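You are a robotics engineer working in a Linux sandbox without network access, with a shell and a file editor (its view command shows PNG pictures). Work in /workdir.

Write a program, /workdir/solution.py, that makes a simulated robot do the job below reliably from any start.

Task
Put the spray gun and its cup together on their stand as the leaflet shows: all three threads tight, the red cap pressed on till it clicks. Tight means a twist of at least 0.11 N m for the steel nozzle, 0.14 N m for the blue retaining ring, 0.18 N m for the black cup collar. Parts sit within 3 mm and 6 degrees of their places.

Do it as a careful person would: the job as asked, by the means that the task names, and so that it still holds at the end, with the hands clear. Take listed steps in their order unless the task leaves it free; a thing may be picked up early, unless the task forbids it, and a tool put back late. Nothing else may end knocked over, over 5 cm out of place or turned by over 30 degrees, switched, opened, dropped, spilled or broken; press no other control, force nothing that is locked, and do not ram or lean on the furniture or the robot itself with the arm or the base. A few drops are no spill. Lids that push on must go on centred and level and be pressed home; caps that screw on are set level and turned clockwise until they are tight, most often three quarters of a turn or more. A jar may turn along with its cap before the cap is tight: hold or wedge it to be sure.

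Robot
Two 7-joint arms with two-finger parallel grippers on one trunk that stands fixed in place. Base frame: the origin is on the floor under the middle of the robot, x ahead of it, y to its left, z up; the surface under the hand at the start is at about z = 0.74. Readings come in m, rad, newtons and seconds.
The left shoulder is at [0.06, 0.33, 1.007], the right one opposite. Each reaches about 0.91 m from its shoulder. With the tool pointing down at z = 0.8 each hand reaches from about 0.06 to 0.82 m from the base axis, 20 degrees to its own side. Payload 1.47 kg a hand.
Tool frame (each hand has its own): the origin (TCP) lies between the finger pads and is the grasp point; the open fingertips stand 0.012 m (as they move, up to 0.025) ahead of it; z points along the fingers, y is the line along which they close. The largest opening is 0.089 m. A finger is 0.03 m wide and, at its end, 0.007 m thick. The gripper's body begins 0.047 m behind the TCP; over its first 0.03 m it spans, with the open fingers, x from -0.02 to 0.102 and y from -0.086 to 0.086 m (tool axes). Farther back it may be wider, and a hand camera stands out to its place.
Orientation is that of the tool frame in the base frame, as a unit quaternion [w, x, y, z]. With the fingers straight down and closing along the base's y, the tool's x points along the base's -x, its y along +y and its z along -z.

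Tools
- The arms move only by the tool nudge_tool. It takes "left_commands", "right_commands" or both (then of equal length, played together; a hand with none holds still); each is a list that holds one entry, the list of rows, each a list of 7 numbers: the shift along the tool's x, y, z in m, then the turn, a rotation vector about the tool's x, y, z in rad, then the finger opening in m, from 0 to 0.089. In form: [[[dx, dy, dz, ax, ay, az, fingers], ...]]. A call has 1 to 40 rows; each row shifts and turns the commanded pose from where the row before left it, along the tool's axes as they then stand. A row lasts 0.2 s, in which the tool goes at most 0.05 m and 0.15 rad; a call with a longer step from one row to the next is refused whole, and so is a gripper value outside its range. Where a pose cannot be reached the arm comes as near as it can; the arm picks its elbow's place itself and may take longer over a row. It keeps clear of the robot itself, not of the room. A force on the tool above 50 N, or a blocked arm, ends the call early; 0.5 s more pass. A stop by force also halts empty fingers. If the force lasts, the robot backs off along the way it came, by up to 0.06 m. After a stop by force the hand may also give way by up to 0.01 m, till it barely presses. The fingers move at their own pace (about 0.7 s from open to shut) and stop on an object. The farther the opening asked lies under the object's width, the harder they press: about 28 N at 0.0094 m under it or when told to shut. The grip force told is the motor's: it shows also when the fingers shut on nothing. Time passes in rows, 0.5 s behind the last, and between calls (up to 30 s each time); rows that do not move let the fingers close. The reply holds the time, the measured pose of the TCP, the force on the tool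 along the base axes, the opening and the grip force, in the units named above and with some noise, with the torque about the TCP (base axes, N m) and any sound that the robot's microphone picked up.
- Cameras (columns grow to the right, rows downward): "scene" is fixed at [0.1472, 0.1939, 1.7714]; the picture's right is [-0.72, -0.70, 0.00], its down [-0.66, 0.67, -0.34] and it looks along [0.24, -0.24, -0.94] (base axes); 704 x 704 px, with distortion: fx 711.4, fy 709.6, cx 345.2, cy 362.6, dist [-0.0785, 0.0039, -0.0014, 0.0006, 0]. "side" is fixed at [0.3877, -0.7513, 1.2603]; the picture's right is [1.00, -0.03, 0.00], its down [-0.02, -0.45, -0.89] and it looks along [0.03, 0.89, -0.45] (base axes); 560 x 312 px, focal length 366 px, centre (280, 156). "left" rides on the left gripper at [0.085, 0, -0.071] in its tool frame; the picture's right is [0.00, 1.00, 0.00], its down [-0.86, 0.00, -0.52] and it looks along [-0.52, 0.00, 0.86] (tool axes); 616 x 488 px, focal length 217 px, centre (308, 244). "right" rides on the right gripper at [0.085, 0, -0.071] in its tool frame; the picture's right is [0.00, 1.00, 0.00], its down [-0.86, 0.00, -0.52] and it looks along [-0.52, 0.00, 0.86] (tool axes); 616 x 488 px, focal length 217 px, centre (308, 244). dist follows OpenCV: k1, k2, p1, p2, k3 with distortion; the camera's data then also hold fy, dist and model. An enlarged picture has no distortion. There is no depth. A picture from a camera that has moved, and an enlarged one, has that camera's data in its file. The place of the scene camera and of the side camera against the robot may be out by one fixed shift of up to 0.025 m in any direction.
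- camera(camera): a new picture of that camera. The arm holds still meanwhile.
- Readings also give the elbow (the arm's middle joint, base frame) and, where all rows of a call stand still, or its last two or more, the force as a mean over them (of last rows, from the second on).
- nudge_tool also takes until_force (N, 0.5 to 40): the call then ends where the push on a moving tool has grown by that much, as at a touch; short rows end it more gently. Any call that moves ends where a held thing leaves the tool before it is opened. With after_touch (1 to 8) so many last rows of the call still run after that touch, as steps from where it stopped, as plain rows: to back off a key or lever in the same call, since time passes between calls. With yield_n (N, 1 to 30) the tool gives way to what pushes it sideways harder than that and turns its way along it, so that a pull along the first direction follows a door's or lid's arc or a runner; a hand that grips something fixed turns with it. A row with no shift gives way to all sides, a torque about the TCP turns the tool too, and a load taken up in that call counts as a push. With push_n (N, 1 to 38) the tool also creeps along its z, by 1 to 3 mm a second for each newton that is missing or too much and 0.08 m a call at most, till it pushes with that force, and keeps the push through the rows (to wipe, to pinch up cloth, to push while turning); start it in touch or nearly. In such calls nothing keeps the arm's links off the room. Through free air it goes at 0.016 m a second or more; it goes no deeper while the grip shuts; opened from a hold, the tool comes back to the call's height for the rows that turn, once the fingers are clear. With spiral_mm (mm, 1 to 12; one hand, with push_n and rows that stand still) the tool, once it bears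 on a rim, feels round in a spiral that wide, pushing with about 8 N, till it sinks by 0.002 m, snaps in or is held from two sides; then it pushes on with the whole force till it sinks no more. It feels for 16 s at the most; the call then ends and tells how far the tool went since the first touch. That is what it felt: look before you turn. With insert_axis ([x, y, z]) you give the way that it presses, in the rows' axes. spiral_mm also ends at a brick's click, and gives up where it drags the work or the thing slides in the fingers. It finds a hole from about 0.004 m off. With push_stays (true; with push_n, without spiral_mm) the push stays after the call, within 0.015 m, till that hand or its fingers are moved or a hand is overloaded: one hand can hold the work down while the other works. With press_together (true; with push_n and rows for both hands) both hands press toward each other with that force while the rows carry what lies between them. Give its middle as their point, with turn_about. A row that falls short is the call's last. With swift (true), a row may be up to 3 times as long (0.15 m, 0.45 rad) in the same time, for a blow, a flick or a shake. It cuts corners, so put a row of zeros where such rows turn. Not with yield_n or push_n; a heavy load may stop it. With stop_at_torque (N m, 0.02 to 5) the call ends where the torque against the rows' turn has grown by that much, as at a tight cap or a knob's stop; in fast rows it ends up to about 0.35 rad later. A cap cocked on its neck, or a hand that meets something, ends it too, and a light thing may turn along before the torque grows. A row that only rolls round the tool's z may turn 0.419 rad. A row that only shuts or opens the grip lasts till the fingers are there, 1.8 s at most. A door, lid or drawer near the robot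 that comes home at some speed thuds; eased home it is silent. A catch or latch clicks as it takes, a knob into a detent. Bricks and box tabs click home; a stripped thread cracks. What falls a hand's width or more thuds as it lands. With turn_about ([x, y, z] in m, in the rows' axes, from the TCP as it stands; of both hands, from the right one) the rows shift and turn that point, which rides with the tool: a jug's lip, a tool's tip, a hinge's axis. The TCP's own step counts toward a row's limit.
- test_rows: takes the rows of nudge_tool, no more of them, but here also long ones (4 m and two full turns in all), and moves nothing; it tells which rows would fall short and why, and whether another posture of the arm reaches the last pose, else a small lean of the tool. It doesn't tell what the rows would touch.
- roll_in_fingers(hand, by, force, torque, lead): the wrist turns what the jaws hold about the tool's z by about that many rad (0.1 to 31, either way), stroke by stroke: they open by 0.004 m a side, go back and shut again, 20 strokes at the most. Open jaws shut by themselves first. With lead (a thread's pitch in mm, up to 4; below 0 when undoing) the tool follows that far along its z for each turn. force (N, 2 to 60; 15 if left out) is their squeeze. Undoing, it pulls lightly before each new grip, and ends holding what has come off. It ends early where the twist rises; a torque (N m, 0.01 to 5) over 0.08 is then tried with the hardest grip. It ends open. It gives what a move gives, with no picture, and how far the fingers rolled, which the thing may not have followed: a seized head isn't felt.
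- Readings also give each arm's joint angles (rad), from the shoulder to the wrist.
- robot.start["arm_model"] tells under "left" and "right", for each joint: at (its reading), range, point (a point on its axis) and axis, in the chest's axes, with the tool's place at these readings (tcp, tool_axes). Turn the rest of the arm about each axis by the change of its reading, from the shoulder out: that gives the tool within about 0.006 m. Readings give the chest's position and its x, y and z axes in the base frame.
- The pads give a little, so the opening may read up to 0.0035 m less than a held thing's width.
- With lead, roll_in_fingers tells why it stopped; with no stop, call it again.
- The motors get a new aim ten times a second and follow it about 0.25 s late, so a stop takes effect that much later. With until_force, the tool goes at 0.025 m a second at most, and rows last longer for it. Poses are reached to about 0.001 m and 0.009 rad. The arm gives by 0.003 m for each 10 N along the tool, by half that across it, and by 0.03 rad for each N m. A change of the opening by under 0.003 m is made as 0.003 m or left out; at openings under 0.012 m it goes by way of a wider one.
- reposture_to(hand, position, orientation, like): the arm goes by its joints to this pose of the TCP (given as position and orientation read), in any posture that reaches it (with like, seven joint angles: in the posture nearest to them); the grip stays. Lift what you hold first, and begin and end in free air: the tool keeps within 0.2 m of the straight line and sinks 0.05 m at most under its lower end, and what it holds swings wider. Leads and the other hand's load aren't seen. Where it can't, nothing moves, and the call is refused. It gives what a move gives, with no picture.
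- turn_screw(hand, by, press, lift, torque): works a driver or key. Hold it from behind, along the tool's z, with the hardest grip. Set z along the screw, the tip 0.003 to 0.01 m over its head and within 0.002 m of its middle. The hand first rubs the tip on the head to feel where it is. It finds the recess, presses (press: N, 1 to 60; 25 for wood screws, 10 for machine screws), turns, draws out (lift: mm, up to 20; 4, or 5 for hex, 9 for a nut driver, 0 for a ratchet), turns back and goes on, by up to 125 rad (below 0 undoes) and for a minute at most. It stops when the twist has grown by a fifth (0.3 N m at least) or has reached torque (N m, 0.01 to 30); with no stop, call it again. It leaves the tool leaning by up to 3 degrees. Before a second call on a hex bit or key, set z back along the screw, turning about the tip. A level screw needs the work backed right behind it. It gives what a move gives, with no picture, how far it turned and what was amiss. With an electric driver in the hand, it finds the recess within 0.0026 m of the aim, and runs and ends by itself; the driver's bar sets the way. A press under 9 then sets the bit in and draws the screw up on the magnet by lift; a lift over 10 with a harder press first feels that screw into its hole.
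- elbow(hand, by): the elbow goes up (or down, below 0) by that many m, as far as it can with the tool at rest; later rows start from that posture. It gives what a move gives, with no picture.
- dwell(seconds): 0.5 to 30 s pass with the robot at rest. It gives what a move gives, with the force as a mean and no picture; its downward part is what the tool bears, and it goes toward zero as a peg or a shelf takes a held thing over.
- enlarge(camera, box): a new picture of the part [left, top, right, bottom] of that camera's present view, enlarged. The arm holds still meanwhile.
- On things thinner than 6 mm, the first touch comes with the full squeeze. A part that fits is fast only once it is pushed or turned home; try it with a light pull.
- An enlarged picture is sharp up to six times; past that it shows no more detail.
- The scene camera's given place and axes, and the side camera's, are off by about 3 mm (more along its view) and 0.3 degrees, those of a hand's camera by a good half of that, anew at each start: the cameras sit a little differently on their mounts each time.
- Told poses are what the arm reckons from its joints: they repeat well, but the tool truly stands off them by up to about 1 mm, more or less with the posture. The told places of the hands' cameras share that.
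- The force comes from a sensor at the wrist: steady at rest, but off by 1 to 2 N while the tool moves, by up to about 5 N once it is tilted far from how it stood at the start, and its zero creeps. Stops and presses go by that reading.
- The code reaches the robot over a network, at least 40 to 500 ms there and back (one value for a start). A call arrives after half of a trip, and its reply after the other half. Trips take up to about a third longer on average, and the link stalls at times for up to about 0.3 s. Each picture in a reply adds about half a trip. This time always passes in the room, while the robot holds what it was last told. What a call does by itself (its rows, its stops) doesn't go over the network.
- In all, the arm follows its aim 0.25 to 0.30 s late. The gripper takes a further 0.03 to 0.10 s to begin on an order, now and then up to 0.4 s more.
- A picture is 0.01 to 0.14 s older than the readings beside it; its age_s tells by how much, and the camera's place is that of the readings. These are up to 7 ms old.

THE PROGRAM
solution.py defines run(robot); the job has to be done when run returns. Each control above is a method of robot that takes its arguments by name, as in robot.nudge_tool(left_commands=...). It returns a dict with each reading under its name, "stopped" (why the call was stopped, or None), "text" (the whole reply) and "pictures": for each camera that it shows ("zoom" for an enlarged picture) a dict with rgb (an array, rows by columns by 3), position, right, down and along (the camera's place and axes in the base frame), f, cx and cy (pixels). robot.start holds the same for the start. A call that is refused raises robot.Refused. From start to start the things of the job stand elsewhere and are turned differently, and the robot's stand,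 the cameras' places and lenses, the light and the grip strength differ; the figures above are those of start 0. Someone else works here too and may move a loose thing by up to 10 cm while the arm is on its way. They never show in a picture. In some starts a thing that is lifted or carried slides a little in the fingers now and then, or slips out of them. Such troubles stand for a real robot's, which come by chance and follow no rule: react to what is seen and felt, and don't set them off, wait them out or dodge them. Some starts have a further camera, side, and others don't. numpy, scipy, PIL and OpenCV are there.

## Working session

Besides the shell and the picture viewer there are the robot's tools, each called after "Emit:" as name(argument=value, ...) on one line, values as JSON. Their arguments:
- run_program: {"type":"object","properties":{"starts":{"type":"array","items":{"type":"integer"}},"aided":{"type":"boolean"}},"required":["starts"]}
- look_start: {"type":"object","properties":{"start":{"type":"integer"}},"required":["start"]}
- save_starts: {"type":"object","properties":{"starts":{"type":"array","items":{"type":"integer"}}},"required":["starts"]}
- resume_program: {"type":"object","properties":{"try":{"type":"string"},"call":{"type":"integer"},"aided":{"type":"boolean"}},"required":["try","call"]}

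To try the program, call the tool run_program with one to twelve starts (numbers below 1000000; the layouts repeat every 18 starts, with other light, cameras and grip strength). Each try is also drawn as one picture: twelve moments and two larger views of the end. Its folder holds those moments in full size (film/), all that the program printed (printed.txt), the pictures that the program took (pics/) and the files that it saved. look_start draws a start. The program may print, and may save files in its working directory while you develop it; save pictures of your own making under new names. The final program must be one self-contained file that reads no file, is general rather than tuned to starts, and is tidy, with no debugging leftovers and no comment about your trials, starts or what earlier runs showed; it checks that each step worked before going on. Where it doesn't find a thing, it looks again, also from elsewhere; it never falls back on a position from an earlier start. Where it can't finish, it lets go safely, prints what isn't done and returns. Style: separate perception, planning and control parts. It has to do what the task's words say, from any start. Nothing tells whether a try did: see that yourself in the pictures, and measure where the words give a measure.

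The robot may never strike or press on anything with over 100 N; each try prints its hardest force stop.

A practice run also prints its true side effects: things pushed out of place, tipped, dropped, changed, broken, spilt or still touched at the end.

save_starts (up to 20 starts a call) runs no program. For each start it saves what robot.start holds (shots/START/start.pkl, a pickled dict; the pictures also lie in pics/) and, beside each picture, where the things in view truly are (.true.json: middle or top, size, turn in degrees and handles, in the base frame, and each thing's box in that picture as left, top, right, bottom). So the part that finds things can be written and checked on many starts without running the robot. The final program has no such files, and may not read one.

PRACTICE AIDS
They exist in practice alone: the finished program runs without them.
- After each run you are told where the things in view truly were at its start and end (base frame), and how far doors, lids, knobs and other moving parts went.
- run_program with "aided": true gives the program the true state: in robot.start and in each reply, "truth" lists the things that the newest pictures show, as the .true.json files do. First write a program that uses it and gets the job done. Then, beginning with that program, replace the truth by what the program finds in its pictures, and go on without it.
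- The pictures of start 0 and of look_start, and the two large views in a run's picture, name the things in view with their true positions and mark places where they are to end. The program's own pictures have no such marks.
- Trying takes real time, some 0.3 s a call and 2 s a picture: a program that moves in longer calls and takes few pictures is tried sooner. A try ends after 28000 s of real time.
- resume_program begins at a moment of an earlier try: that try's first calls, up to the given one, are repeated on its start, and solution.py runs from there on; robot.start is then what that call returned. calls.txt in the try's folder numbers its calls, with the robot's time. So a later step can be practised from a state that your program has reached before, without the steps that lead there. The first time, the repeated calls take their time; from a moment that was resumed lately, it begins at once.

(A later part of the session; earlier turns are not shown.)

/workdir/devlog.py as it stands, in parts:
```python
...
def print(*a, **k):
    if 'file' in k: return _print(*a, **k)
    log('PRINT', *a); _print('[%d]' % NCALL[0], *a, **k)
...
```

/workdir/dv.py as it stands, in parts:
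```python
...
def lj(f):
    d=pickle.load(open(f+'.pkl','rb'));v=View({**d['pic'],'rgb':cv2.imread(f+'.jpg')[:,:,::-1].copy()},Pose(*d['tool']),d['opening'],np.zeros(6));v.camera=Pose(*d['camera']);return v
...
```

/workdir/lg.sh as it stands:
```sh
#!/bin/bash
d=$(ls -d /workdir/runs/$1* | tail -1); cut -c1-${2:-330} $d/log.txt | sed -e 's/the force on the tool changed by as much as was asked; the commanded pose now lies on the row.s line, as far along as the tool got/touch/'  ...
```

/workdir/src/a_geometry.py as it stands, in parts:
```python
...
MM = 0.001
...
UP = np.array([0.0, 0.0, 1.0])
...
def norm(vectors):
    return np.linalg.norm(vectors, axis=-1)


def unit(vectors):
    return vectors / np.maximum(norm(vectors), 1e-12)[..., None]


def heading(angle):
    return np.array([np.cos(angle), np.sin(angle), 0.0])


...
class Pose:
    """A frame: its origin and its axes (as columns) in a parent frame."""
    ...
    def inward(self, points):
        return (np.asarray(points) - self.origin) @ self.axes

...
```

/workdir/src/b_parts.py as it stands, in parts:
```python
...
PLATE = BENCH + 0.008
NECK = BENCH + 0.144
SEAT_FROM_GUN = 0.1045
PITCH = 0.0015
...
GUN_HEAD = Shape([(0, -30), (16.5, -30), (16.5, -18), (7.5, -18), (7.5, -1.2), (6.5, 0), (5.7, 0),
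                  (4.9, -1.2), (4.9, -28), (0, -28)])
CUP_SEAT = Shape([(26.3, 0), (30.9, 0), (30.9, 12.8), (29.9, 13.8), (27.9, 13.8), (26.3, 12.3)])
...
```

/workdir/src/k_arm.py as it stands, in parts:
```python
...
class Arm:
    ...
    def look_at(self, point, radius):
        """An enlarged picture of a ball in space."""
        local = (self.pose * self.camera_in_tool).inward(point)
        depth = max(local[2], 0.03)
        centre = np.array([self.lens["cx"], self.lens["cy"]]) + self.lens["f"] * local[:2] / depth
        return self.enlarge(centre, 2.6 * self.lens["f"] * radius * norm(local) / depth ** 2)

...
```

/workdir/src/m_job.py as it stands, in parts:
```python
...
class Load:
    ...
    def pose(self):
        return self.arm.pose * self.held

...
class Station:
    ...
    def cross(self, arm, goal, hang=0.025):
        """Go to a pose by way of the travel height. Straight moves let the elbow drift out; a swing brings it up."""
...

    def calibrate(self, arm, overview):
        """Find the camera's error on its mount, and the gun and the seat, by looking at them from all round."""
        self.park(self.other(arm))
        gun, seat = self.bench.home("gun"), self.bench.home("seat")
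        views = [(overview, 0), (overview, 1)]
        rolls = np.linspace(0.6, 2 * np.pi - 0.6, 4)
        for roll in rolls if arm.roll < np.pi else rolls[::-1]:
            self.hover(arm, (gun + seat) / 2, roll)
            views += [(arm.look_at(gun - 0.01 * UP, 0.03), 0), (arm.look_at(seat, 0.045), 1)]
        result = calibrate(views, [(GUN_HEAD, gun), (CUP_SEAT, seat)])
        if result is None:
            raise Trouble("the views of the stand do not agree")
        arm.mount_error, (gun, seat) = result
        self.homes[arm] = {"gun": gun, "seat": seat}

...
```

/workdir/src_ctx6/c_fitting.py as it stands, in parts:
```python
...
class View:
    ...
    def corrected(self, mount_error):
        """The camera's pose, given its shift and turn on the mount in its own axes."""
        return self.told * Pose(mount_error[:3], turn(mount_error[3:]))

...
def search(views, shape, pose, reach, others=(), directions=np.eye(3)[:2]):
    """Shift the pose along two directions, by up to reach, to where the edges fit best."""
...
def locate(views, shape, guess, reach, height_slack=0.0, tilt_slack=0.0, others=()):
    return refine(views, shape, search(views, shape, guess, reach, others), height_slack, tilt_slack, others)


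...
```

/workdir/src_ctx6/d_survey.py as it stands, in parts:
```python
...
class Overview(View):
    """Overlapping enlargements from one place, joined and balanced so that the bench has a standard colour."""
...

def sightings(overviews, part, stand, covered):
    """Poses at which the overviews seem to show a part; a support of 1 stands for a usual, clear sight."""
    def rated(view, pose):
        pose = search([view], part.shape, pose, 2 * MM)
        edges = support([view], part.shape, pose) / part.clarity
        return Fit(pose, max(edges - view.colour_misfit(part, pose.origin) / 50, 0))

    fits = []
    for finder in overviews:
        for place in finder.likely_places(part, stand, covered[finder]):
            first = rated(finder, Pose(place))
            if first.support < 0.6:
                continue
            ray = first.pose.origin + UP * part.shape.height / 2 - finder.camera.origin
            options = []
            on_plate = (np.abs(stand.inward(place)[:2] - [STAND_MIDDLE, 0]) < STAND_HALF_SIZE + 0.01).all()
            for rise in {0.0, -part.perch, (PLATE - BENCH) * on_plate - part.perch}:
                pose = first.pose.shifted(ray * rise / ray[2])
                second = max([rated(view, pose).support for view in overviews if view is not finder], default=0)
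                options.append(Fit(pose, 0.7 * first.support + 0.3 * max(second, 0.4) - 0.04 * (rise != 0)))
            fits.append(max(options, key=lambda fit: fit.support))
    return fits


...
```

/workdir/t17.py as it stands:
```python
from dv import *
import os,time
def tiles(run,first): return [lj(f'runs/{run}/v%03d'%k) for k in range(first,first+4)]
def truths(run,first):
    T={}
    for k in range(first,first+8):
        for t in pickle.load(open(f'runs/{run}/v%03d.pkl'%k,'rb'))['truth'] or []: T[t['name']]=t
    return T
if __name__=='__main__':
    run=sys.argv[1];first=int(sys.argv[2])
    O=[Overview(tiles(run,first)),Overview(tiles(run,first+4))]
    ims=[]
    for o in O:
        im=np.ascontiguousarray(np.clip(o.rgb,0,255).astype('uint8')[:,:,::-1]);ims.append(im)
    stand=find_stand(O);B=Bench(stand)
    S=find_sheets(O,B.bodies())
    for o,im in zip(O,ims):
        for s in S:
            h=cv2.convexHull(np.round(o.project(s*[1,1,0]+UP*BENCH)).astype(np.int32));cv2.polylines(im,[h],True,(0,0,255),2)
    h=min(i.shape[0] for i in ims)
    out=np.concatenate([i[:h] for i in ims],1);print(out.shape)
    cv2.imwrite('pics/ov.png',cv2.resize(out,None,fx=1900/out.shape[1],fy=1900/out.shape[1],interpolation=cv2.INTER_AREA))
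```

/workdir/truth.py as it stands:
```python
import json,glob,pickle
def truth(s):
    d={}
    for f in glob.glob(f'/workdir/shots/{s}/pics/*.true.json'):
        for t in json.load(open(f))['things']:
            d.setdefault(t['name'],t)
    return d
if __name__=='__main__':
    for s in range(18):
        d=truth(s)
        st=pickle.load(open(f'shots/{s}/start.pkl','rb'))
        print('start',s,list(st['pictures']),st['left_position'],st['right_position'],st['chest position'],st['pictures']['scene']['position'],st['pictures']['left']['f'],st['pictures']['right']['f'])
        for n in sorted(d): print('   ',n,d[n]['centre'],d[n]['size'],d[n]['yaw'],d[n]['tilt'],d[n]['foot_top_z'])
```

View /workdir/pics/g.png

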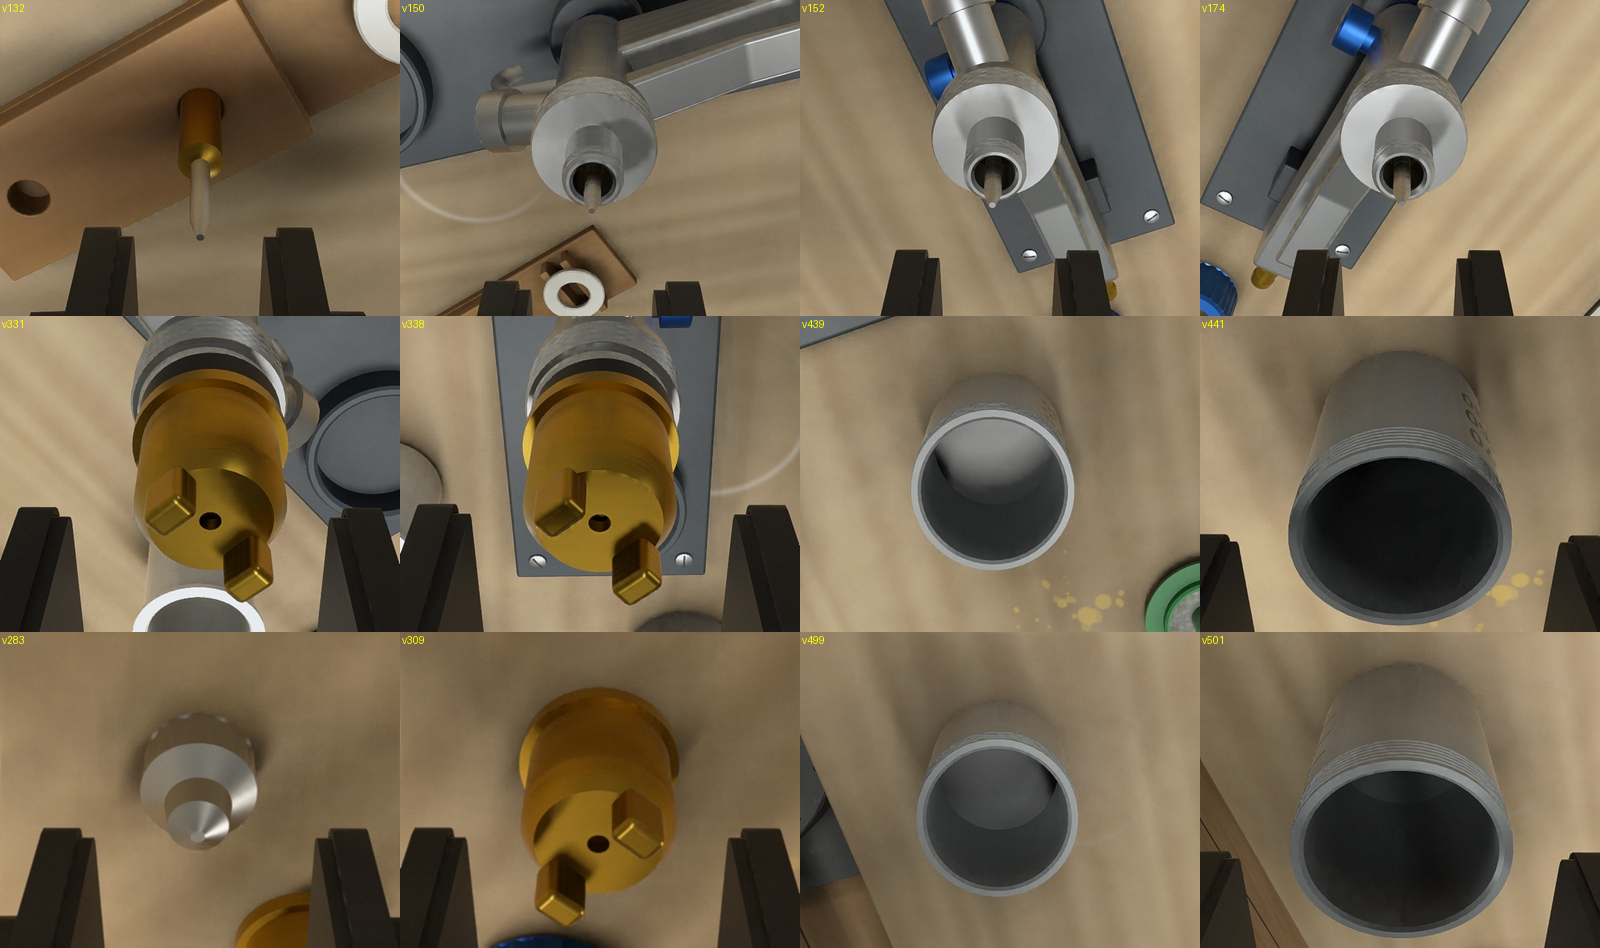

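```bash
cd /workdir; cat dv.py; sed -n 1,40p t18.py; grep -a calibrate runs/02[6-9]*/log.txt runs/03*/log.txt | python3 -c "
import sys,re,numpy as np
for l in sys.stdin:
    m=re.search(r'calibrate (.*)',l); r=eval(m.group(1))
    if r: 
        g,s=np.array(r[1]); print(l[5:17],r[0],'d %.1f'%np.linalg.norm((s-g)[:2]), g[:2], s[:2])
"
```

```text
import glob,pickle,sys
exec(''.join(open(f).read() for f in sorted(glob.glob('/workdir/src/[a-y]_*.py'))))
from rect import grid
CAM_IN_TOOL=Pose([0.085,0,-0.071],np.array([[0,1,0],[-0.8566,0,-0.516],[-0.516,0,0.8566]]).T)
def loadview(f,opening=0.0887,err=np.zeros(6)):
    p=pickle.load(open(f,'rb'))
    if isinstance(p,dict):
        cam=Pose(p['position'],np.stack([p['right'],p['down'],p['along']],1))
        return View(p,cam*CAM_IN_TOOL.inverse(),opening,err)
    return p
def overlay(view,shape,pose,others=(),size=450,text='',pad=1.35,gamma=0.75):
    pts,n,found,tr=snap(view,shape,pose,0.4*MM,others)
    allp=view.project(pose.outward(shape.edges(pose.inward(view.camera.origin))[0]))
    c=(allp.min(0)+allp.max(0))/2;h=(allp.max(0)-allp.min(0)).max()/2*pad;k=size/2/h
    M=np.array([[k,0,size/2-k*(c[0]-.5)-.5],[0,k,size/2-k*(c[1]-.5)-.5]])
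    im=cv2.warpAffine(np.ascontiguousarray(view.rgb[:,:,::-1]),M,(size,size),flags=cv2.INTER_CUBIC)
    im=(255*(im/255.)**gamma).astype('uint8')
    for p,t in zip(view.project(pose.outward(pts)),tr):
        q=(p-c)*k+size/2-.5
        cv2.circle(im,(int(q[0]*16),int(q[1]*16)),12,(0,255,0) if t>0.5 else (255,0,255),-1,cv2.LINE_AA,4)
    cv2.putText(im,text,(2,12),0,0.45,(0,0,0),3);cv2.putText(im,text,(2,12),0,0.45,(0,255,255))
    return im
def lv(f,err=None):
    d=pickle.load(open(f,'rb'));v=View(d['pic'],Pose(*d['tool']),d['opening'],np.zeros(6) if err is None else err)
    if err is None: v.camera=Pose(*d['camera'])
    return v
def lj(f):
    d=pickle.load(open(f+'.pkl','rb'));v=View({**d['pic'],'rgb':cv2.imread(f+'.jpg')[:,:,::-1].copy()},Pose(*d['tool']),d['opening'],np.zeros(6));v.camera=Pose(*d['camera']);return v
np.set_printoptions(precision=2,suppress=True,linewidth=200)
# offline survey + plan test on logged runs: t18.py RUN...
from dv import *
from t17 import tiles,truths
from truth import truth
import time,re,ast,os
def setup(run,first=None):
    log=open(f'runs/{run}/log.txt').read()
    cal=[ast.literal_eval(m) for m in re.findall(r'calibrate (\(.*\))',log)][:2]
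    ks=sorted(int(os.path.basename(f)[1:-4]) for f in glob.glob(f'runs/{run}/v*.jpg'))
    firsts=[k for k in ks if all(k+i in ks for i in range(8)) and k-1 not in ks]
    first=firsts[0] if first is None else firsts[first]
    O=[Overview(tiles(run,first)),Overview(tiles(run,first+4))]
    if first==firsts[0]:
        for o,c in zip(O,cal): o.camera=o.corrected(np.array(c[0])/1000)
    gun,seat=np.mean([c[1] for c in cal],0)/1000
    B=Bench(Pose(gun*[1,1,0],turn(UP*np.arctan2(*(seat-gun)[1::-1]))))
    return O,B,truths(run,first),firsts
def tf(t): return np.r_[t['centre'][:2],t['foot_top_z'][0]]
if __name__=='__main__':
  for run in sys.argv[1:]:
    O,B,T,_=setup(run);s=int(run.split('start')[1])%18
    T={**truth(s),**T}
    st=pickle.load(open(f'shots/{s}/start.pkl','rb'))
    R=[Reach(h,st['arm_model'][h],st['chest position']) for h in('left','right')]
    t=time.time();B.survey(O,LEAFLET_ORDER)
    print(run,'L',s,'survey',round(time.time()-t),[(p.name,np.round(1000*(B.loose[p].origin-tf(T[p.name]))) if p in B.loose else None) for p in LEAFLET_ORDER if p not in B.loose or norm(B.loose[p].origin-tf(T[p.name]))>0.005],len(B.sheets),B.block is not None)
    out=[];t=time.time()
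    for p in LEAFLET_ORDER: B.loose[p]=Pose(tf(T[p.name]))
    for p in LEAFLET_ORDER:
        f=B.loose[p].origin;ob=B.obstacles(p);g=plan_grasp(p,f,B.home(p.home),ob,R,[3.1,3.1])
        out.append(p.name.split()[-1][:4]+(' NONE' if g is None else ' %s l%d a%d c%d'%(g.reach.side[0],np.degrees(g.lean)+.5,g.aside*1000,min(99,1000*g.room(f,nearby(ob,f,f[2] + (g.tips - .002 if g.tips < 0 else .002)))))))
        del B.loose[p];B.fitted.append(p)
    print('  ',' | '.join(out),round(time.time()-t),flush=True)
026_start101 [0.9, -2.2, -2.6, -6.9, 3.1, 0.7] d 106.8 [570.2  53.4] [569.9 160.2]
026_start101 [-2.2, -0.5, 0.8, 0.6, 0.2, -1.7] d 104.8 [569.8  55. ] [569.4 159.8]
026_start102 [0.6, 1.6, 2.2, 1.7, 0.8, 3.2] d 105.0 [519.9 -44.9] [520.4  60.1]
026_start102 [-2.3, 0.4, 1.0, 2.5, 0.6, 0.2] d 104.7 [520.5 -44.7] [520.3  60. ]
026_start103 [0.5, 0.1, 4.3, 2.1, 3.6, -2.3] d 103.9 [570.    5.6] [570.1 109.5]
026_start103 [1.1, -0.2, -3.0, 0.2, 2.0, -0.3] d 104.7 [569.5   4.5] [569.4 109.2]
026_start104 [4.0, -0.4, 2.4, -1.9, 2.0, 0.4] d 105.2 [519.7 105.2] [519.9 210.4]
026_start104 [-0.5, 0.1, -1.2, -0.9, 1.9, -3.4] d 105.1 [520.1 104.7] [520.  209.8]
026_start105 [-1.7, -0.7, -1.1, -2.8, 2.0, -3.3] d 105.4 [570.  104.9] [569.5 210.3]
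026_start105 [-2.2, 0.3, -1.2, 1.1, 2.2, -1.9] d 105.1 [569.7 105.8] [569.7 210.9]
026_start106 [1.0, -0.2, 1.1, -1.8, -2.5, 4.2] d 105.1 [570.9   5.8] [571.1 110.9]
026_start106 [0.2, 2.5, 3.8, 2.7, 1.3, -3.2] d 104.8 [570.1   5.2] [569.9 110. ]
026_start107 [-0.8, 0.3, -0.6, -2.5, 0.2, 0.4] d 105.2 [519.8   5.4] [519.5 110.6]
026_start107 [0.4, -1.5, 1.0, 3.5, 0.7, 2.5] d 105.1 [520.1   4.6] [519.9 109.7]
026_start108 [0.5, 0.6, 2.0, 2.4, 1.7, -0.0] d 105.8 [519.5   5. ] [519.1 110.8]
026_start108 [1.3, 1.5, 3.2, 3.1, -0.6, 2.4] d 105.0 [520.   5.] [519.7 110. ]
027_start109 [-0.6, -0.6, -0.1, 0.5, -2.1, 1.5] d 104.6 [520.9  55.4] [521.2 160. ]
027_start109 [0.5, 2.1, 1.1, 0.9, 0.8, 0.7] d 105.0 [520.1  55.1] [520.2 160.1]
027_start112 [1.0, 1.3, -0.8, -0.1, -0.8, -0.5] d 105.5 [519.5  54.9] [519.  160.4]
027_start112 [1.7, 1.1, -4.0, 1.0, 3.0, 1.8] d 105.0 [519.2  55.1] [519.2 160.1]
027_start113 [-2.5, -1.2, -1.8, -3.5, -3.5, 0.5] d 105.3 [520.2   5.1] [520.1 110.4]
027_start113 [-2.4, 1.7, -0.8, -1.1, 0.9, 0.9] d 104.9 [519.6   4.9] [519.4 109.8]
027_start115 [-2.0, -2.6, 0.8, 1.3, 1.9, -1.5] d 105.2 [520.2 -44.7] [520.6  60.5]
027_start115 [-1.8, -0.8, -5.1, 2.0, 1.6, -2.7] d 104.8 [520.6 -45.9] [520.8  58.9]
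027_start117 [0.6, -1.6, 0.3, 3.1, -3.9, 4.1] d 104.3 [570.2 -44.9] [570.3  59.4]
027_start117 [-3.9, -0.9, 0.3, -2.0, 5.5, 3.4] d 105.2 [569.8 -44.2] [569.9  61. ]
027_start118 [-1.1, 0.7, 3.3, -0.4, 0.7, -2.2] d 104.9 [570.  -95.1] [569.2   9.8]
027_start118 [-0.3, -1.1, 0.3, 3.3, 1.7, -2.1] d 104.9 [570.1 -95. ] [570.3   9.9]
027_start120 [-0.7, -0.1, 2.7, -1.7, 0.8, -1.7] d 105.0 [520.3 -45. ] [520.4  60. ]
027_start120 [-0.9, -0.6, -4.1, 0.1, 2.6, 2.9] d 104.4 [519.9 -45.1] [519.8  59.3]
027_start121 [2.0, -0.0, -4.8, -2.3, -3.5, -0.0] d 105.8 [569.8   4.9] [569.9 110.7]
027_start121 [0.9, 0.4, 2.3, 0.3, 1.5, -3.6] d 104.8 [570.6   5.1] [570.5 109.9]
027_start122 [0.7, -1.1, -3.9, -5.6, 2.0, 0.3] d 106.1 [519.8 104.7] [519.2 210.8]
027_start122 [0.2, -0.8, -0.5, 1.3, 0.5, 0.0] d 104.7 [519.8 105.7] [519.7 210.4]
027_start123 [0.3, -1.5, 0.0, -0.1, -2.1, 0.1] d 105.0 [569.4 105.9] [569.1 210.9]
027_start123 [1.6, -1.1, -1.2, 0.0, -1.2, 1.8] d 104.9 [569.6 105.3] [569.4 210.2]
027_start124 [0.3, -1.2, 2.1, -2.0, -3.6, 0.1] d 104.9 [570.   5.] [570.3 109.9]
027_start124 [0.2, 0.5, 0.7, -0.4, 0.9, -1.3] d 105.0 [569.8   5.3] [570.1 110.3]
027_start125 [0.8, 1.3, 2.5, -1.2, -1.6, 2.2] d 105.0 [520.    5.2] [520.  110.2]
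027_start125 [3.6, -0.3, -2.6, 1.4, -0.9, 2.0] d 104.8 [519.8   4.7] [519.8 109.5]
028_start130 [1.9, -1.6, -3.0, 2.6, 1.1, 0.8] d 105.0 [520.8  55.9] [521.  160.9]
028_start130 [0.3, -0.9, -4.1, 0.6, 0.3, 2.6] d 105.0 [520.   56.6] [520.  161.6]
028_start131 [2.2, -0.9, 0.1, 4.6, 2.9, -3.3] d 106.3 [520.2   4.1] [519.7 110.4]
028_start131 [0.3, 2.4, 1.1, -1.8, -2.7, -1.6] d 104.9 [520.1   4.8] [520.1 109.7]
028_start132 [0.0, 0.4, 3.3, 3.1, 1.8, -4.5] d 105.0 [620.5   5. ] [621.1 110. ]
028_start132 [-0.9, -1.0, -4.8, -2.5, 6.2, -6.9] d 104.1 [620.2   5.4] [619.9 109.5]
028_start133 [1.0, -0.7, 2.9, -1.1, -0.8, 1.5] d 104.3 [520.3 -44.2] [520.6  60.1]
028_start133 [0.2, -0.5, 2.1, -0.7, 0.5, -4.0] d 104.6 [520.5 -44.4] [520.3  60.2]
029_start130 [2.3, -1.5, -3.8, 1.7, -1.0, 3.9] d 105.4 [520.7  55.7] [521.2 161.1]
029_start130 [0.2, -0.9, -3.8, 0.7, 0.7, 2.5] d 104.9 [519.9  56.5] [520.  161.4]
029_start131 [2.2, -1.0, 0.5, 4.5, 2.3, -1.6] d 106.0 [519.9   4.3] [519.6 110.3]
029_start131 [0.4, 2.3, 1.1, -1.7, -3.3, -0.5] d 104.9 [520.1   4.8] [520.2 109.7]
029_start132 [-0.2, 0.4, 3.1, 3.1, 2.8, -6.2] d 105.1 [620.6   5. ] [621.1 110.1]
029_start132 [-0.7, -0.9, -4.9, -2.2, 5.7, -6.6] d 104.2 [620.2   5.3] [619.7 109.5]
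029_start133 [1.2, -1.1, 1.4, -3.9, -2.1, 4.0] d 105.1 [520.  -45.1] [520.6  60. ]
029_start133 [0.3, -0.7, 1.7, -1.1, -0.1, -2.5] d 104.6 [520.5 -44.2] [520.4  60.4]
031_start134 [0.5, 0.2, 2.6, 0.5, -2.7, 5.6] d 104.8 [519.6  54.4] [520.2 159.2]
031_start134 [-1.1, 0.1, 0.4, 0.8, 1.6, -3.2] d 105.1 [520.3  54.8] [520.4 159.9]
031_start135 [-0.8, -1.0, 0.9, -1.3, 3.2, -1.6] d 104.3 [570.  -44.7] [569.8  59.6]
031_start135 [-0.1, -0.4, -0.9, 0.4, -0.4, -1.0] d 104.8 [569.7 -44.4] [569.6  60.4]
032_start140 [-2.0, 1.1, 0.6, -2.7, 8.4, -9.7] d 108.1 [520.4 102.9] [519.4 211. ]
032_start140 [-0.2, -1.5, -2.6, 1.1, 0.3, -0.2] d 104.7 [519.8 104.6] [519.8 209.3]
032_start141 [-1.0, -1.2, 0.2, 4.4, 4.9, -2.2] d 106.5 [570.2 103.9] [569.2 210.4]
032_start141 [-2.1, -1.9, -2.6, -1.8, -0.9, -1.1] d 105.0 [570.7 104.5] [570.7 209.5]
032_start142 [-1.2, -4.1, -5.0, -12.9, -3.6, 1.5] d 108.6 [569.7   3.6] [569.4 112.2]
032_start142 [-2.2, 0.1, -0.1, -1.1, -2.5, 0.5] d 104.9 [570.6   4.2] [571.  109.1]
032_start143 [1.7, 1.3, 0.2, -5.2, -2.7, -0.6] d 105.7 [520.3   5.1] [519.8 110.8]
032_start143 [-1.2, 2.3, -0.9, 0.6, 0.1, 0.4] d 104.9 [520.2   4.4] [520.1 109.3]
```

```bash
cd /workdir; cat t17.py | head -20; cat > t25.py <<'EOF'
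# calibration residuals offline: t25.py RUN...
from dv import *
from t17 import tiles
import re,ast,os
def calviews(run):
    log=open(f'runs/{run}/log.txt',errors='ignore').read()
    cal=[(int(n),ast.literal_eval(m)) for n,m in re.findall(r'\[(\d+)\] calibrate (\(.*\))',log)][:2]
    ks=sorted(int(os.path.basename(f)[1:-4]) for f in glob.glob(f'runs/{run}/v*.jpg'))
    first=ks[0]; out=[]
    for a,(n,c) in enumerate(cal):
        O=Overview(tiles(run,first+4*a)); vs=[lj(f'runs/{run}/v{k:03d}') for k in ks if k<=n][-8:]
        for v in vs+[O]: v.camera=v.told
        g,s=np.array(c[1])/1000; g0=np.array([round((g[0]-.02)/.05)*.05+.02,round((g[1]-.005)/.05)*.05+.005,NECK]); s0=np.array([g0[0],g0[1]+.105,PLATE])
        out.append(([(O,0),(O,1)]+[(v,i%2) for i,v in enumerate(vs)],np.array(c[0])/1000,(g,s),(g0,s0)))
    return out
if __name__=='__main__':
  for run in sys.argv[1:]:
    for views,err,pl,true in calviews(run):
        print(run,err*1000,(np.array(pl)-true)[:,:2].ravel()*1000)
        for v,i in views:
            sh=(GUN_HEAD,CUP_SEAT)[i]; f=locate([v],sh,Pose(true[i]),0.010); ray=unit(v.camera.inward(f.pose.origin))
            cam=v.corrected(err); r=cam.axes@ray; hit=cam.origin+r*(pl[i][2]-cam.origin[2])/r[2]
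            print('   ',i,'sup %.2f'%f.support,'raw',(f.pose.origin-true[i])[:2]*1000,'resid',(hit-pl[i])[:2]*1000,'cam',(cam.origin-pl[i])*1000)
EOF
python3 t25.py 032_start140 032_start142
```

```text
from dv import *
import os,time
def tiles(run,first): return [lj(f'runs/{run}/v%03d'%k) for k in range(first,first+4)]
def truths(run,first):
    T={}
    for k in range(first,first+8):
        for t in pickle.load(open(f'runs/{run}/v%03d.pkl'%k,'rb'))['truth'] or []: T[t['name']]=t
    return T
if __name__=='__main__':
    run=sys.argv[1];first=int(sys.argv[2])
    O=[Overview(tiles(run,first)),Overview(tiles(run,first+4))]
    ims=[]
    for o in O:
        im=np.ascontiguousarray(np.clip(o.rgb,0,255).astype('uint8')[:,:,::-1]);ims.append(im)
    stand=find_stand(O);B=Bench(stand)
    S=find_sheets(O,B.bodies())
    for o,im in zip(O,ims):
        for s in S:
            h=cv2.convexHull(np.round(o.project(s*[1,1,0]+UP*BENCH)).astype(np.int32));cv2.polylines(im,[h],True,(0,0,255),2)
    h=min(i.shape[0] for i in ims)
032_start140 [-2.   1.1  0.6 -2.7  8.4 -9.7] [ 0.4 -2.1 -0.6  1. ]
    0 sup 0.79 raw [-3.39 -2.12] resid [-0.11  0.12] cam [-114.    114.97  336.72]
    1 sup 0.80 raw [-3.52 -0.32] resid [-0.17 -0.87] cam [-113.      6.87  472.72]
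    0 sup 0.59 raw [-1.79 -2.38] resid [ 0.3 -0.5] cam [-85.11  33.14 145.18]
    1 sup 0.60 raw [-1.71  0.98] resid [0.34 0.27] cam [-84.11 -74.96 281.18]
    0 sup 0.64 raw [ 0.9  -4.42] resid [ 1.14 -0.47] cam [ 26.4  -25.93 145.  ]
    1 sup 0.59 raw [ 0.59 -1.18] resid [0.05 0.03] cam [  27.4  -134.03  281.  ]
    0 sup 0.66 raw [ 2.   -1.53] resid [0.3  0.14] cam [ 70.57  91.48 145.14]
    1 sup 0.62 raw [1.9  1.68] resid [-0.16  0.1 ] cam [ 71.57 -16.62 281.14]
    0 sup 0.65 raw [-1.29  0.33] resid [-0.5   0.47] cam [-51.81 121.54 143.58]
    1 sup 0.61 raw [-0.36  3.  ] resid [0.44 0.19] cam [-50.81  13.44 279.58]
032_start140 [-0.2 -1.5 -2.6  1.1  0.3 -0.2] [-0.2 -0.4 -0.2 -0.7]
    0 sup 0.76 raw [ 2.42 -1.19] resid [0.01 0.07] cam [-116.53 -244.2   337.26]
    1 sup 0.41 raw [ 2.62 -1.76] resid [-0.1  -0.14] cam [-116.53 -348.9   473.26]
    0 sup 0.79 raw [1.75 0.59] resid [ 0.1  -0.06] cam [-88.4   32.32 144.4 ]
    1 sup 0.90 raw [ 2.37 -0.24] resid [0.12 0.04] cam [-88.4  -72.38 280.4 ]
    0 sup 0.80 raw [ 0.01 -2.03] resid [-0.09 -0.09] cam [ -9.73 136.77 144.62]
    1 sup 0.96 raw [ 0.18 -3.38] resid [0.01 0.08] cam [ -9.73  32.07 280.62]
    0 sup 0.86 raw [-2.2   0.13] resid [0.02 0.15] cam [ 83.83  46.89 144.31]
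    1 sup 0.93 raw [-2.62 -1.02] resid [ 0.1  -0.01] cam [ 83.83 -57.8  280.31]
    0 sup 0.89 raw [-0.29  2.01] resid [-0.18 -0.03] cam [-17.37 -35.08 144.05]
    1 sup 0.89 raw [-0.22  1.74] resid [-0.27  0.16] cam [ -17.37 -139.78  280.05]
032_start142 [ -1.2  -4.1  -5.  -12.9  -3.6   1.5] [-0.3 -1.4 -0.6  2.2]
    0 sup 0.77 raw [1.52 3.2 ] resid [ 1.81 -0.98] cam [-170.93  216.17  338.93]
    1 sup 0.65 raw [-3.13  6.92] resid [-1.28  0.9 ] cam [-170.63  107.57  474.93]
    0 sup 0.76 raw [1.27 2.32] resid [-0.59  0.46] cam [-90.46  45.25 146.17]
    1 sup 0.59 raw [0.39 3.64] resid [-0.07 -0.2 ] cam [-90.16 -63.35 282.17]
    0 sup 0.84 raw [-2.51  1.76] resid [-0.01  0.04] cam [ 22.2  -31.71 147.04]
    1 sup 0.66 raw [-3.01  2.25] resid [0.1 0.1] cam [  22.5  -140.32  283.04]
    0 sup 0.86 raw [-1.64 -2.3 ] resid [-0.16  0.24] cam [ 84.85  88.22 147.23]
    1 sup 0.57 raw [-1.08 -1.44] resid [ 0.3  -0.56] cam [ 85.15 -20.38 283.23]
    0 sup 0.83 raw [ 2.34 -0.85] resid [ 0.05 -0.2 ] cam [-42.65 135.69 147.14]
    1 sup 0.61 raw [1.79 1.11] resid [-0.08 -0.14] cam [-42.35  27.09 283.14]
032_start142 [-2.2  0.1 -0.1 -1.1 -2.5  0.5] [ 0.6 -0.8  1.  -0.9]
    0 sup 0.79 raw [-0.01  2.32] resid [0.05 0.02] cam [-165.58 -145.76  335.94]
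    1 sup 0.71 raw [0.02 2.57] resid [-0.07  0.01] cam [-165.98 -250.66  471.94]
    0 sup 0.83 raw [0.06 1.95] resid [-0.11  0.04] cam [-84.85  49.03 143.84]
    1 sup 0.92 raw [0.27 1.85] resid [-0.11 -0.08] cam [-85.25 -55.87 279.84]
    0 sup 0.82 raw [ 3.3  -0.34] resid [-0.02  0.17] cam [  2.84 138.82 143.3 ]
    1 sup 0.94 raw [ 3.75 -0.69] resid [-0.05  0.04] cam [  2.44  33.92 279.3 ]
    0 sup 0.92 raw [ 0.46 -3.44] resid [ 0.02 -0.07] cam [ 82.26  41.09 143.42]
    1 sup 0.90 raw [ 0.8  -3.91] resid [ 0.01 -0.05] cam [ 81.86 -63.81 279.42]
    0 sup 0.89 raw [-1.76 -0.06] resid [0.13 0.15] cam [-25.37 -25.59 143.67]
    1 sup 0.90 raw [-1.8  -0.28] resid [0.14 0.17] cam [ -25.77 -130.49  279.67]
```

```bash
cd /workdir; python3 - <<'EOF'
s=open('src/d_survey.py').read()
a=s.index('def calibrate('); b=s.index('def sightings(')
s=s[:a]+'''def calibrate(views, gun, seat):
    """A camera's error on its mount and the places of the gun and the seat, from views all round them.

    The places are roughly known; each view comes with the shape to look for. Returns None unless the views agree.
    """
    def places(values):
        neck = gun + [*values[6:8], 0]
        return {GUN_HEAD: neck, CUP_SEAT: neck + SEAT_FROM_GUN * heading(bearing + values[8]) + UP * (seat - gun)}

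    def misfit(values):
        gaps = [np.cross(ray, view.corrected(values[:6]).inward(places(values)[shape])) for view, shape, ray in rays]
        return np.concatenate([np.ravel(gaps) / (0.3 * MM), values[:3] / 0.004, values[3:6] / 0.006])

    values, bearing = np.zeros(9), np.arctan2(*(seat - gun)[1::-1])
    for reach, loss in ((0.010, "soft_l1"), (0.003, "soft_l1"), (0.002, "cauchy")):
        rays = []
        for view, shape in views:
            view.camera = view.corrected(values[:6])
            fit = locate([view], shape, Pose(places(values)[shape]), reach)
            if fit.support > 0.35:
                rays.append((view, shape, unit(view.camera.inward(fit.pose.origin))))
        if min(sum(shape is sought for _, shape, _ in rays) for sought in (GUN_HEAD, CUP_SEAT)) < 3:
            return None
        values = least_squares(misfit, values, x_scale=MM, loss=loss).x
    agreed = np.median(norm(misfit(values)[:-6].reshape(-1, 3))) < 1.5
    return (values[:6], list(places(values).values())) if agreed else None


'''+s[b:]
open('src/d_survey.py','w').write(s)
def sub(path, old, new, n=1):
    s = open(path).read(); assert s.count(old) >= 1, (path, old); open(path, 'w').write(s.replace(old, new, n))
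sub('src/b_parts.py','SEAT_FROM_GUN = 0.1045','SEAT_FROM_GUN = 0.105')
sub('src/m_job.py','[(overview, 0), (overview, 1)]','[(overview, GUN_HEAD), (overview, CUP_SEAT)]')
sub('src/m_job.py','0.03), 0), (arm.look_at(seat, 0.045), 1)]','0.03), GUN_HEAD), (arm.look_at(seat, 0.045), CUP_SEAT)]')
sub('src/m_job.py','calibrate(views, [(GUN_HEAD, gun), (CUP_SEAT, seat)])','calibrate(views, gun, seat)')
EOF
cat > t26.py <<'EOF'
from t25 import *
import time
for run in sys.argv[1:]:
    for views,err,pl,true in calviews(run):
        t=time.time();V=[(v,(GUN_HEAD,CUP_SEAT)[i]) for v,i in views]
        r=calibrate(V,true[0]+[.003,-.002,0],true[1]+[-.002,-.002,0])
        if r is None: print(run,None); continue
        res=[];sup=[]
        for v,i in views:
            v.camera=v.corrected(r[0]);f=locate([v],(GUN_HEAD,CUP_SEAT)[i],Pose(r[1][i]),.002);res.append(norm(f.pose.origin-r[1][i])*1000);sup.append(f.support)
        print(run,'old',err*1000,'new',r[0]*1000,'pl',(np.array(r[1])-true)[:,:2].ravel()*1000,'res %.2f %.2f sup %.2f %.2f t %d'%(np.median(res),max(res),np.mean(sup[2::2]),np.mean(sup[3::2]),time.time()-t),flush=True)
EOF
python3 t26.py 032_start140 032_start141 032_start142 032_start143 026_start101 027_start122 028_start131 028_start132 027_start117 027_start121
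```

```text
032_start140 old [-2.   1.1  0.6 -2.7  8.4 -9.7] new [-1.06  1.19  6.5   0.7   4.04 -5.67] pl [ 0.06 -0.31 -0.25 -0.31] res 0.13 0.38 sup 0.87 0.94 t 5
032_start140 old [-0.2 -1.5 -2.6  1.1  0.3 -0.2] new [ 0.05 -1.51 -2.96  0.63 -0.78 -0.75] pl [-0.2  -0.51 -0.2  -0.51] res 0.14 0.56 sup 0.81 0.91 t 6
032_start141 old [-1.  -1.2  0.2  4.4  4.9 -2.2] new [-0.33 -1.99  3.87  3.45  2.3  -0.31] pl [-0.09 -0.11 -0.31 -0.11] res 0.11 0.24 sup 0.88 0.82 t 6
032_start141 old [-2.1 -1.9 -2.6 -1.8 -0.9 -1.1] new [-2.1  -1.91 -2.76 -2.05 -0.98 -1.42] pl [ 0.74 -0.48  0.7  -0.48] res 0.11 0.24 sup 0.84 0.79 t 5
032_start142 old [ -1.2  -4.1  -5.  -12.9  -3.6   1.5] new [-0.82 -1.79  1.09  0.22 -5.16 -0.34] pl [-0.41  0.91 -0.58  0.91] res 0.11 0.17 sup 0.85 0.91 t 5
032_start142 old [-2.2  0.1 -0.1 -1.1 -2.5  0.5] new [-2.13  0.1  -0.34 -1.38 -2.68  0.2 ] pl [ 0.64 -0.82  0.98 -0.82] res 0.11 0.19 sup 0.86 0.91 t 6
032_start143 old [ 1.7  1.3  0.2 -5.2 -2.7 -0.6] new [ 2.    1.51  1.63 -3.41 -3.85 -1.3 ] pl [ 0.32  0.57 -0.22  0.57] res 0.11 0.31 sup 0.83 0.82 t 5
032_start143 old [-1.2  2.3 -0.9  0.6  0.1  0.4] new [-1.15  2.27 -1.08  0.2  -0.25  0.35] pl [ 0.19 -0.66  0.13 -0.66] res 0.15 0.47 sup 0.84 0.81 t 6
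026_start101 old [ 0.9 -2.2 -2.6 -6.9  3.1  0.7] new [ 0.67 -0.72  0.68  1.44  3.53  3.6 ] pl [-0.02 -0.36  0.11 -0.36] res 0.10 1.23 sup 0.87 0.93 t 6
026_start101 old [-2.2 -0.5  0.8  0.6  0.2 -1.7] new [-2.15 -0.47  0.63  0.87 -0.11 -1.32] pl [-0.26 -0.1  -0.57 -0.1 ] res 0.12 0.29 sup 0.85 0.93 t 6
027_start122 old [ 0.7 -1.1 -3.9 -5.6  2.   0.3] new [ 0.97 -0.2  -1.73 -0.82  0.55  1.88] pl [-0.42  0.45 -0.59  0.45] res 0.13 1.57 sup 0.88 0.91 t 6
027_start122 old [ 0.2 -0.8 -0.5  1.3  0.5  0. ] new [ 0.29 -0.85 -0.77  1.11  0.13  0.02] pl [-0.17  0.55 -0.3   0.55] res 0.10 0.36 sup 0.86 0.93 t 5
028_start131 old [ 2.2 -0.9  0.1  4.6  2.9 -3.3] new [ 3.   -1.68  2.92  2.66 -1.57  0.26] pl [-0.06 -0.07  0.1  -0.07] res 0.12 0.28 sup 0.83 0.82 t 6
028_start131 old [ 0.3  2.4  1.1 -1.8 -2.7 -1.6] new [ 0.31  2.36  0.81 -2.39 -2.83 -2.24] pl [ 0.14 -0.26  0.09 -0.26] res 0.12 0.26 sup 0.85 0.84 t 6
028_start132 old [ 0.   0.4  3.3  3.1  1.8 -4.5] new [-0.    0.03  3.45  1.99  1.36 -2.69] pl [ 0.32 -0.12  0.84 -0.12] res 0.16 0.25 sup 0.86 0.92 t 6
028_start132 old [-0.9 -1.  -4.8 -2.5  6.2 -6.9] new [-0.68 -0.46 -5.99 -0.85  4.99 -4.11] pl [0.21 0.12 0.09 0.12] res 0.11 0.23 sup 0.86 0.91 t 5
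027_start117 old [ 0.6 -1.6  0.3  3.1 -3.9  4.1] new [ 0.36 -1.79 -0.88  1.78 -2.86  5.07] pl [ 0.12 -0.34  0.39 -0.34] res 0.18 0.46 sup 0.86 0.92 t 5
027_start117 old [-3.9 -0.9  0.3 -2.   5.5  3.4] new [-3.34 -0.55  0.87  0.11  3.32  3.26] pl [-0.27  0.99  0.06  0.99] res 0.20 0.40 sup 0.85 0.91 t 5
027_start121 old [ 2.  -0.  -4.8 -2.3 -3.5 -0. ] new [ 2.21  0.12 -3.47 -1.45 -4.5  -0.45] pl [-0.2   0.46 -0.    0.46] res 0.11 0.31 sup 0.86 0.88 t 5
027_start121 old [ 0.9  0.4  2.3  0.3  1.5 -3.6] new [ 1.02  0.36  1.94  0.6   0.82 -2.6 ] pl [ 0.57 -0.    0.55 -0.  ] res 0.14 0.30 sup 0.89 0.87 t 5
```

```bash
cd /workdir; grep -a "horns" runs/032_start14[123]/log.txt | cut -c1-120; ./lg.sh 032_start141 230 | grep -v "\] state\|roll_in_fingers" | awk -F'[][]' '$2>=66 && $2<=300' | head -70
```

```text
runs/032_start141/log.txt:[354]   horns 112.0 true -68.0 stand 90.3
runs/032_start141/log.txt:[374]   horns 91.0 true -89.0 stand 90.3
runs/032_start142/log.txt:[253]   horns 163.5 true 163.0 stand 90.0
runs/032_start142/log.txt:[275]   horns 89.5 true -90.0 stand 90.0
runs/032_start143/log.txt:[310]   horns 24.0 true -156.0 stand 90.2
runs/032_start143/log.txt:[328]   horns 89.0 true -90.0 stand 90.2
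[68]   measure paint needle v068 ([460.7, 128.4, 746.0], 'shift', [-1.3, 0.7, 0.0], 0.75) true ([0.3, -0.4, 0.0], 0)
[70]   measure paint needle v070 ([460.5, 126.9, 746.0], 'shift', [-0.2, -1.5, 0.0], 0.69) true ([0.5, 1.1, 0.0], 0)
[76]     left | heard: thud | F [-0.2, -0.1, -0.3]
[77] PRINT DROP paint needle from [460.5, 126.9, 746.0] -> ([461.0, 128.0, 775.0], 'tilt', 0)
[77] PRINT Trying again: injected.
[90] survey: missing [] sheets 1 clutter 5568 block True
[99]   anyhow paint needle v095 v097 v099 at [459.8, 126.4, 746.0] score 0.34 sup 0.40 tilt 0 mid [460.9, 128.1, 777.5] true ([0.1, -0.1, -2.5], 0)
[99] plan paint needle [460.9, 128.1, 748.0] left roll 1.1 lean 0 aside 0 room 6 t 193.4
[101]   measure paint needle v101 ([460.4, 128.7, 748.0], 'shift', [-0.5, 0.6, 0.0], 0.71) true ([0.6, -0.7, -2.0], 0)
[103]   measure paint needle v103 ([460.4, 127.9, 748.0], 'shift', [0.1, -0.8, 0.0], 0.75) true ([0.6, 0.1, -2.0], 0)
[112]   in hand paint needle v112 w 0.0092 slide 18.5 match 0.30 true ([-0.7, -0.2, 1.8], 0)
[118]   in hand paint needle v118 w 0.0092 slide 10.5 match 0.11 true ([-0.3, 0.4, 1.7], 0)
[118]   lowered [0.4, 0.5, -17.8] F [0.  0.6 0.6]
[118] PRINT Trying again: the paint needle has turned in the fingers.
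[119]   held v119 w 0.0092 true ([-0.3, 0.2, -17.3], 0)
[119] plan paint needle [701.3, 191.0, 740.0] left roll 1.1 lean 0 aside 0 room 56 t 247.3
[125]   set aside v125 [701.6, 190.6, 814.3] [ 0.22  0.74 -0.01  1.25  0.01  1.16  2.05] true ([702.0, 190.0, 769.0], 0)
[138] survey: missing [] sheets 2 clutter 7003 block True
[143]   fitted paint needle v143 rise 0.5 support 0.20 true ([131.8, 86.1, -98.0], 0, -43.0)
[145]   fitted paint needle v145 rise 10.5 support 0.26 true ([131.8, 86.1, -98.0], 0, -43.0)
[147]   fitted paint needle v147 rise 7.0 support 0.22 true ([131.8, 86.1, -98.0], 0, -43.0)
[149]   fitted paint needle v149 rise 10.5 support 0.21 true ([131.8, 86.1, -98.0], 0, -43.0)
[159]   anyhow paint needle v155 v157 v159 at [901.1, -48.3, 748.0] score 0.14 sup 0.14 tilt 90 mid [920.6, -63.3, 752.5] true ([-218.6, 253.3, 16.5], 0)
[169]   anyhow paint needle v165 v167 v169 at [464.3, 125.7, 748.0] score 0.16 sup 0.25 tilt 17 mid [461.0, 135.1, 777.5] true ([241.0, 54.9, -8.5], 0)
[169]   pinch left roll 1.2 lean 2 slope 0 w 9.0 bite 13.4 cost 0.6 release 14 stands True [461.1, 137.7, 792.2] cpu 7
[182] PRINT Trying again: the fingers did not close on the fallen paint needle.
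[195] survey: missing [] sheets 1 clutter 7214 block True
[204]   anyhow paint needle v200 v202 v204 at [702.9, 190.0, 740.0] score 0.51 sup 0.64 tilt 0 mid [701.2, 190.5, 769.5] true ([0.8, -0.5, -0.5], 0)
[204] plan paint needle [701.2, 190.5, 740.0] left roll 1.3 lean 0 aside 0 room 58 t 487.1
[206]   measure paint needle v206 ([701.1, 190.7, 740.0], 'shift', [-0.1, 0.2, 0.0], 0.83) true ([0.9, -0.7, 0.0], 0)
[208]   measure paint needle v208 ([701.4, 190.2, 740.0], 'shift', [0.3, -0.5, 0.0], 0.82) true ([0.6, -0.2, 0.0], 0)
[215]   in hand paint needle v215 w 0.0092 slide 0.0 match 0.76 true ([0.7, 0.3, -0.4], 0)
[221]   in hand paint needle v221 w 0.0092 slide 0.0 match 0.82 true ([0.4, -0.3, 0.1], 0)
[222]     left | the left tool went since the first touch: [-0.0005, 0.0, -0.0136] stopped in row 3 (left hand): it sank and bears again, or is held from two sides; the commanded pose is now the measured one | F [0.6, 0
[223]   lowered [-0.2, 0.5, -13.1] F [ 0.4  0.4 -0.2]
[226]   fitted paint needle v226 rise 13.0 support 0.30 true ([-0.2, 1.1, 0.0], 0, -57.0)
[228]   fitted paint needle v228 rise 12.5 support 0.31 true ([-0.2, 1.1, 0.0], 0, -57.0)
[230]   fitted paint needle v230 rise 3.0 support 0.54 true ([-0.2, 1.1, 0.0], 0, -57.0)
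[230] plan white gasket [462.1, 71.4, 756.0] left roll 5.7 lean 0 aside 0 room 6 t 559.9
[234]   measure white gasket v234 ([462.5, 72.8, 756.0], 'shift', [0.5, 1.3, 0.0], 0.81) true ([0.5, 0.2, 0.0], 0)
[236]   measure white gasket v236 ([465.0, 72.9, 756.0], 'shift', [2.5, 0.1, 0.0], 0.8) true ([-2.0, 0.1, 0.0], 0)
[243] PRINT DROP white gasket from [465.0, 72.9, 756.0] -> ([461.0, 74.0, 757.0], 'tilt', 0)
[243] PRINT Trying again: injected.
[256] survey: missing [] sheets 1 clutter 5906 block True
[265]   anyhow white gasket v261 v263 v265 at [459.5, 72.4, 756.0] score 1.14 sup 0.63 tilt 1 mid [460.3, 73.9, 757.1] true ([0.7, 0.1, -0.1], 0)
[265] plan white gasket [460.3, 73.9, 755.9] left roll 5.7 lean 0 aside 0 room 4 t 629.6
[268]   measure white gasket v268 ([459.8, 74.0, 755.9], 'shift', [-0.5, 0.1, 0.0], 0.8) true ([1.2, 0.0, 0.1], 0)
[270]   measure white gasket v270 ([462.1, 73.8, 756.0], 'shift', [2.3, -0.2, 0.1], 0.79) true ([-1.1, 0.2, 0.0], 0)
[279]   in hand white gasket v279 w 0.03 slide -0.2 match 0.60 true ([1.0, -0.5, -0.1], 1)
[284]   in hand white gasket v284 w 0.03 slide 0.2 match 0.49 true ([1.7, -0.6, 0.8], 2)
[285]     left | the left tool went since the first touch: [-0.0001, 0.0005, -0.0131] stopped in row 3 (left hand): it sank and bears again, or is held from two sides; the commanded pose is now the measured one | F [0.5
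[286]   lowered [1.1, 1.3, -13.9] F [0.1 0.7 0.6]
[289]   fitted white gasket v289 rise 1.0 support 0.66 true ([-0.2, 1.1, 0.0], 0, -75.0)
[289] plan black baffle ring [429.7, 395.0, 740.0] left roll 5.7 lean 0 aside 0 room 31 t 693.5
[293]   measure black baffle ring v293 ([431.6, 393.2, 740.0], 'shift', [1.8, -1.8, 0.0], 0.86) true ([0.4, 0.8, 0.0], 0)
[295]   measure black baffle ring v295 ([433.6, 394.9, 740.0], 'shift', [2.0, 1.7, 0.0], 0.56) true ([-1.6, -0.9, 0.0], 0)
```

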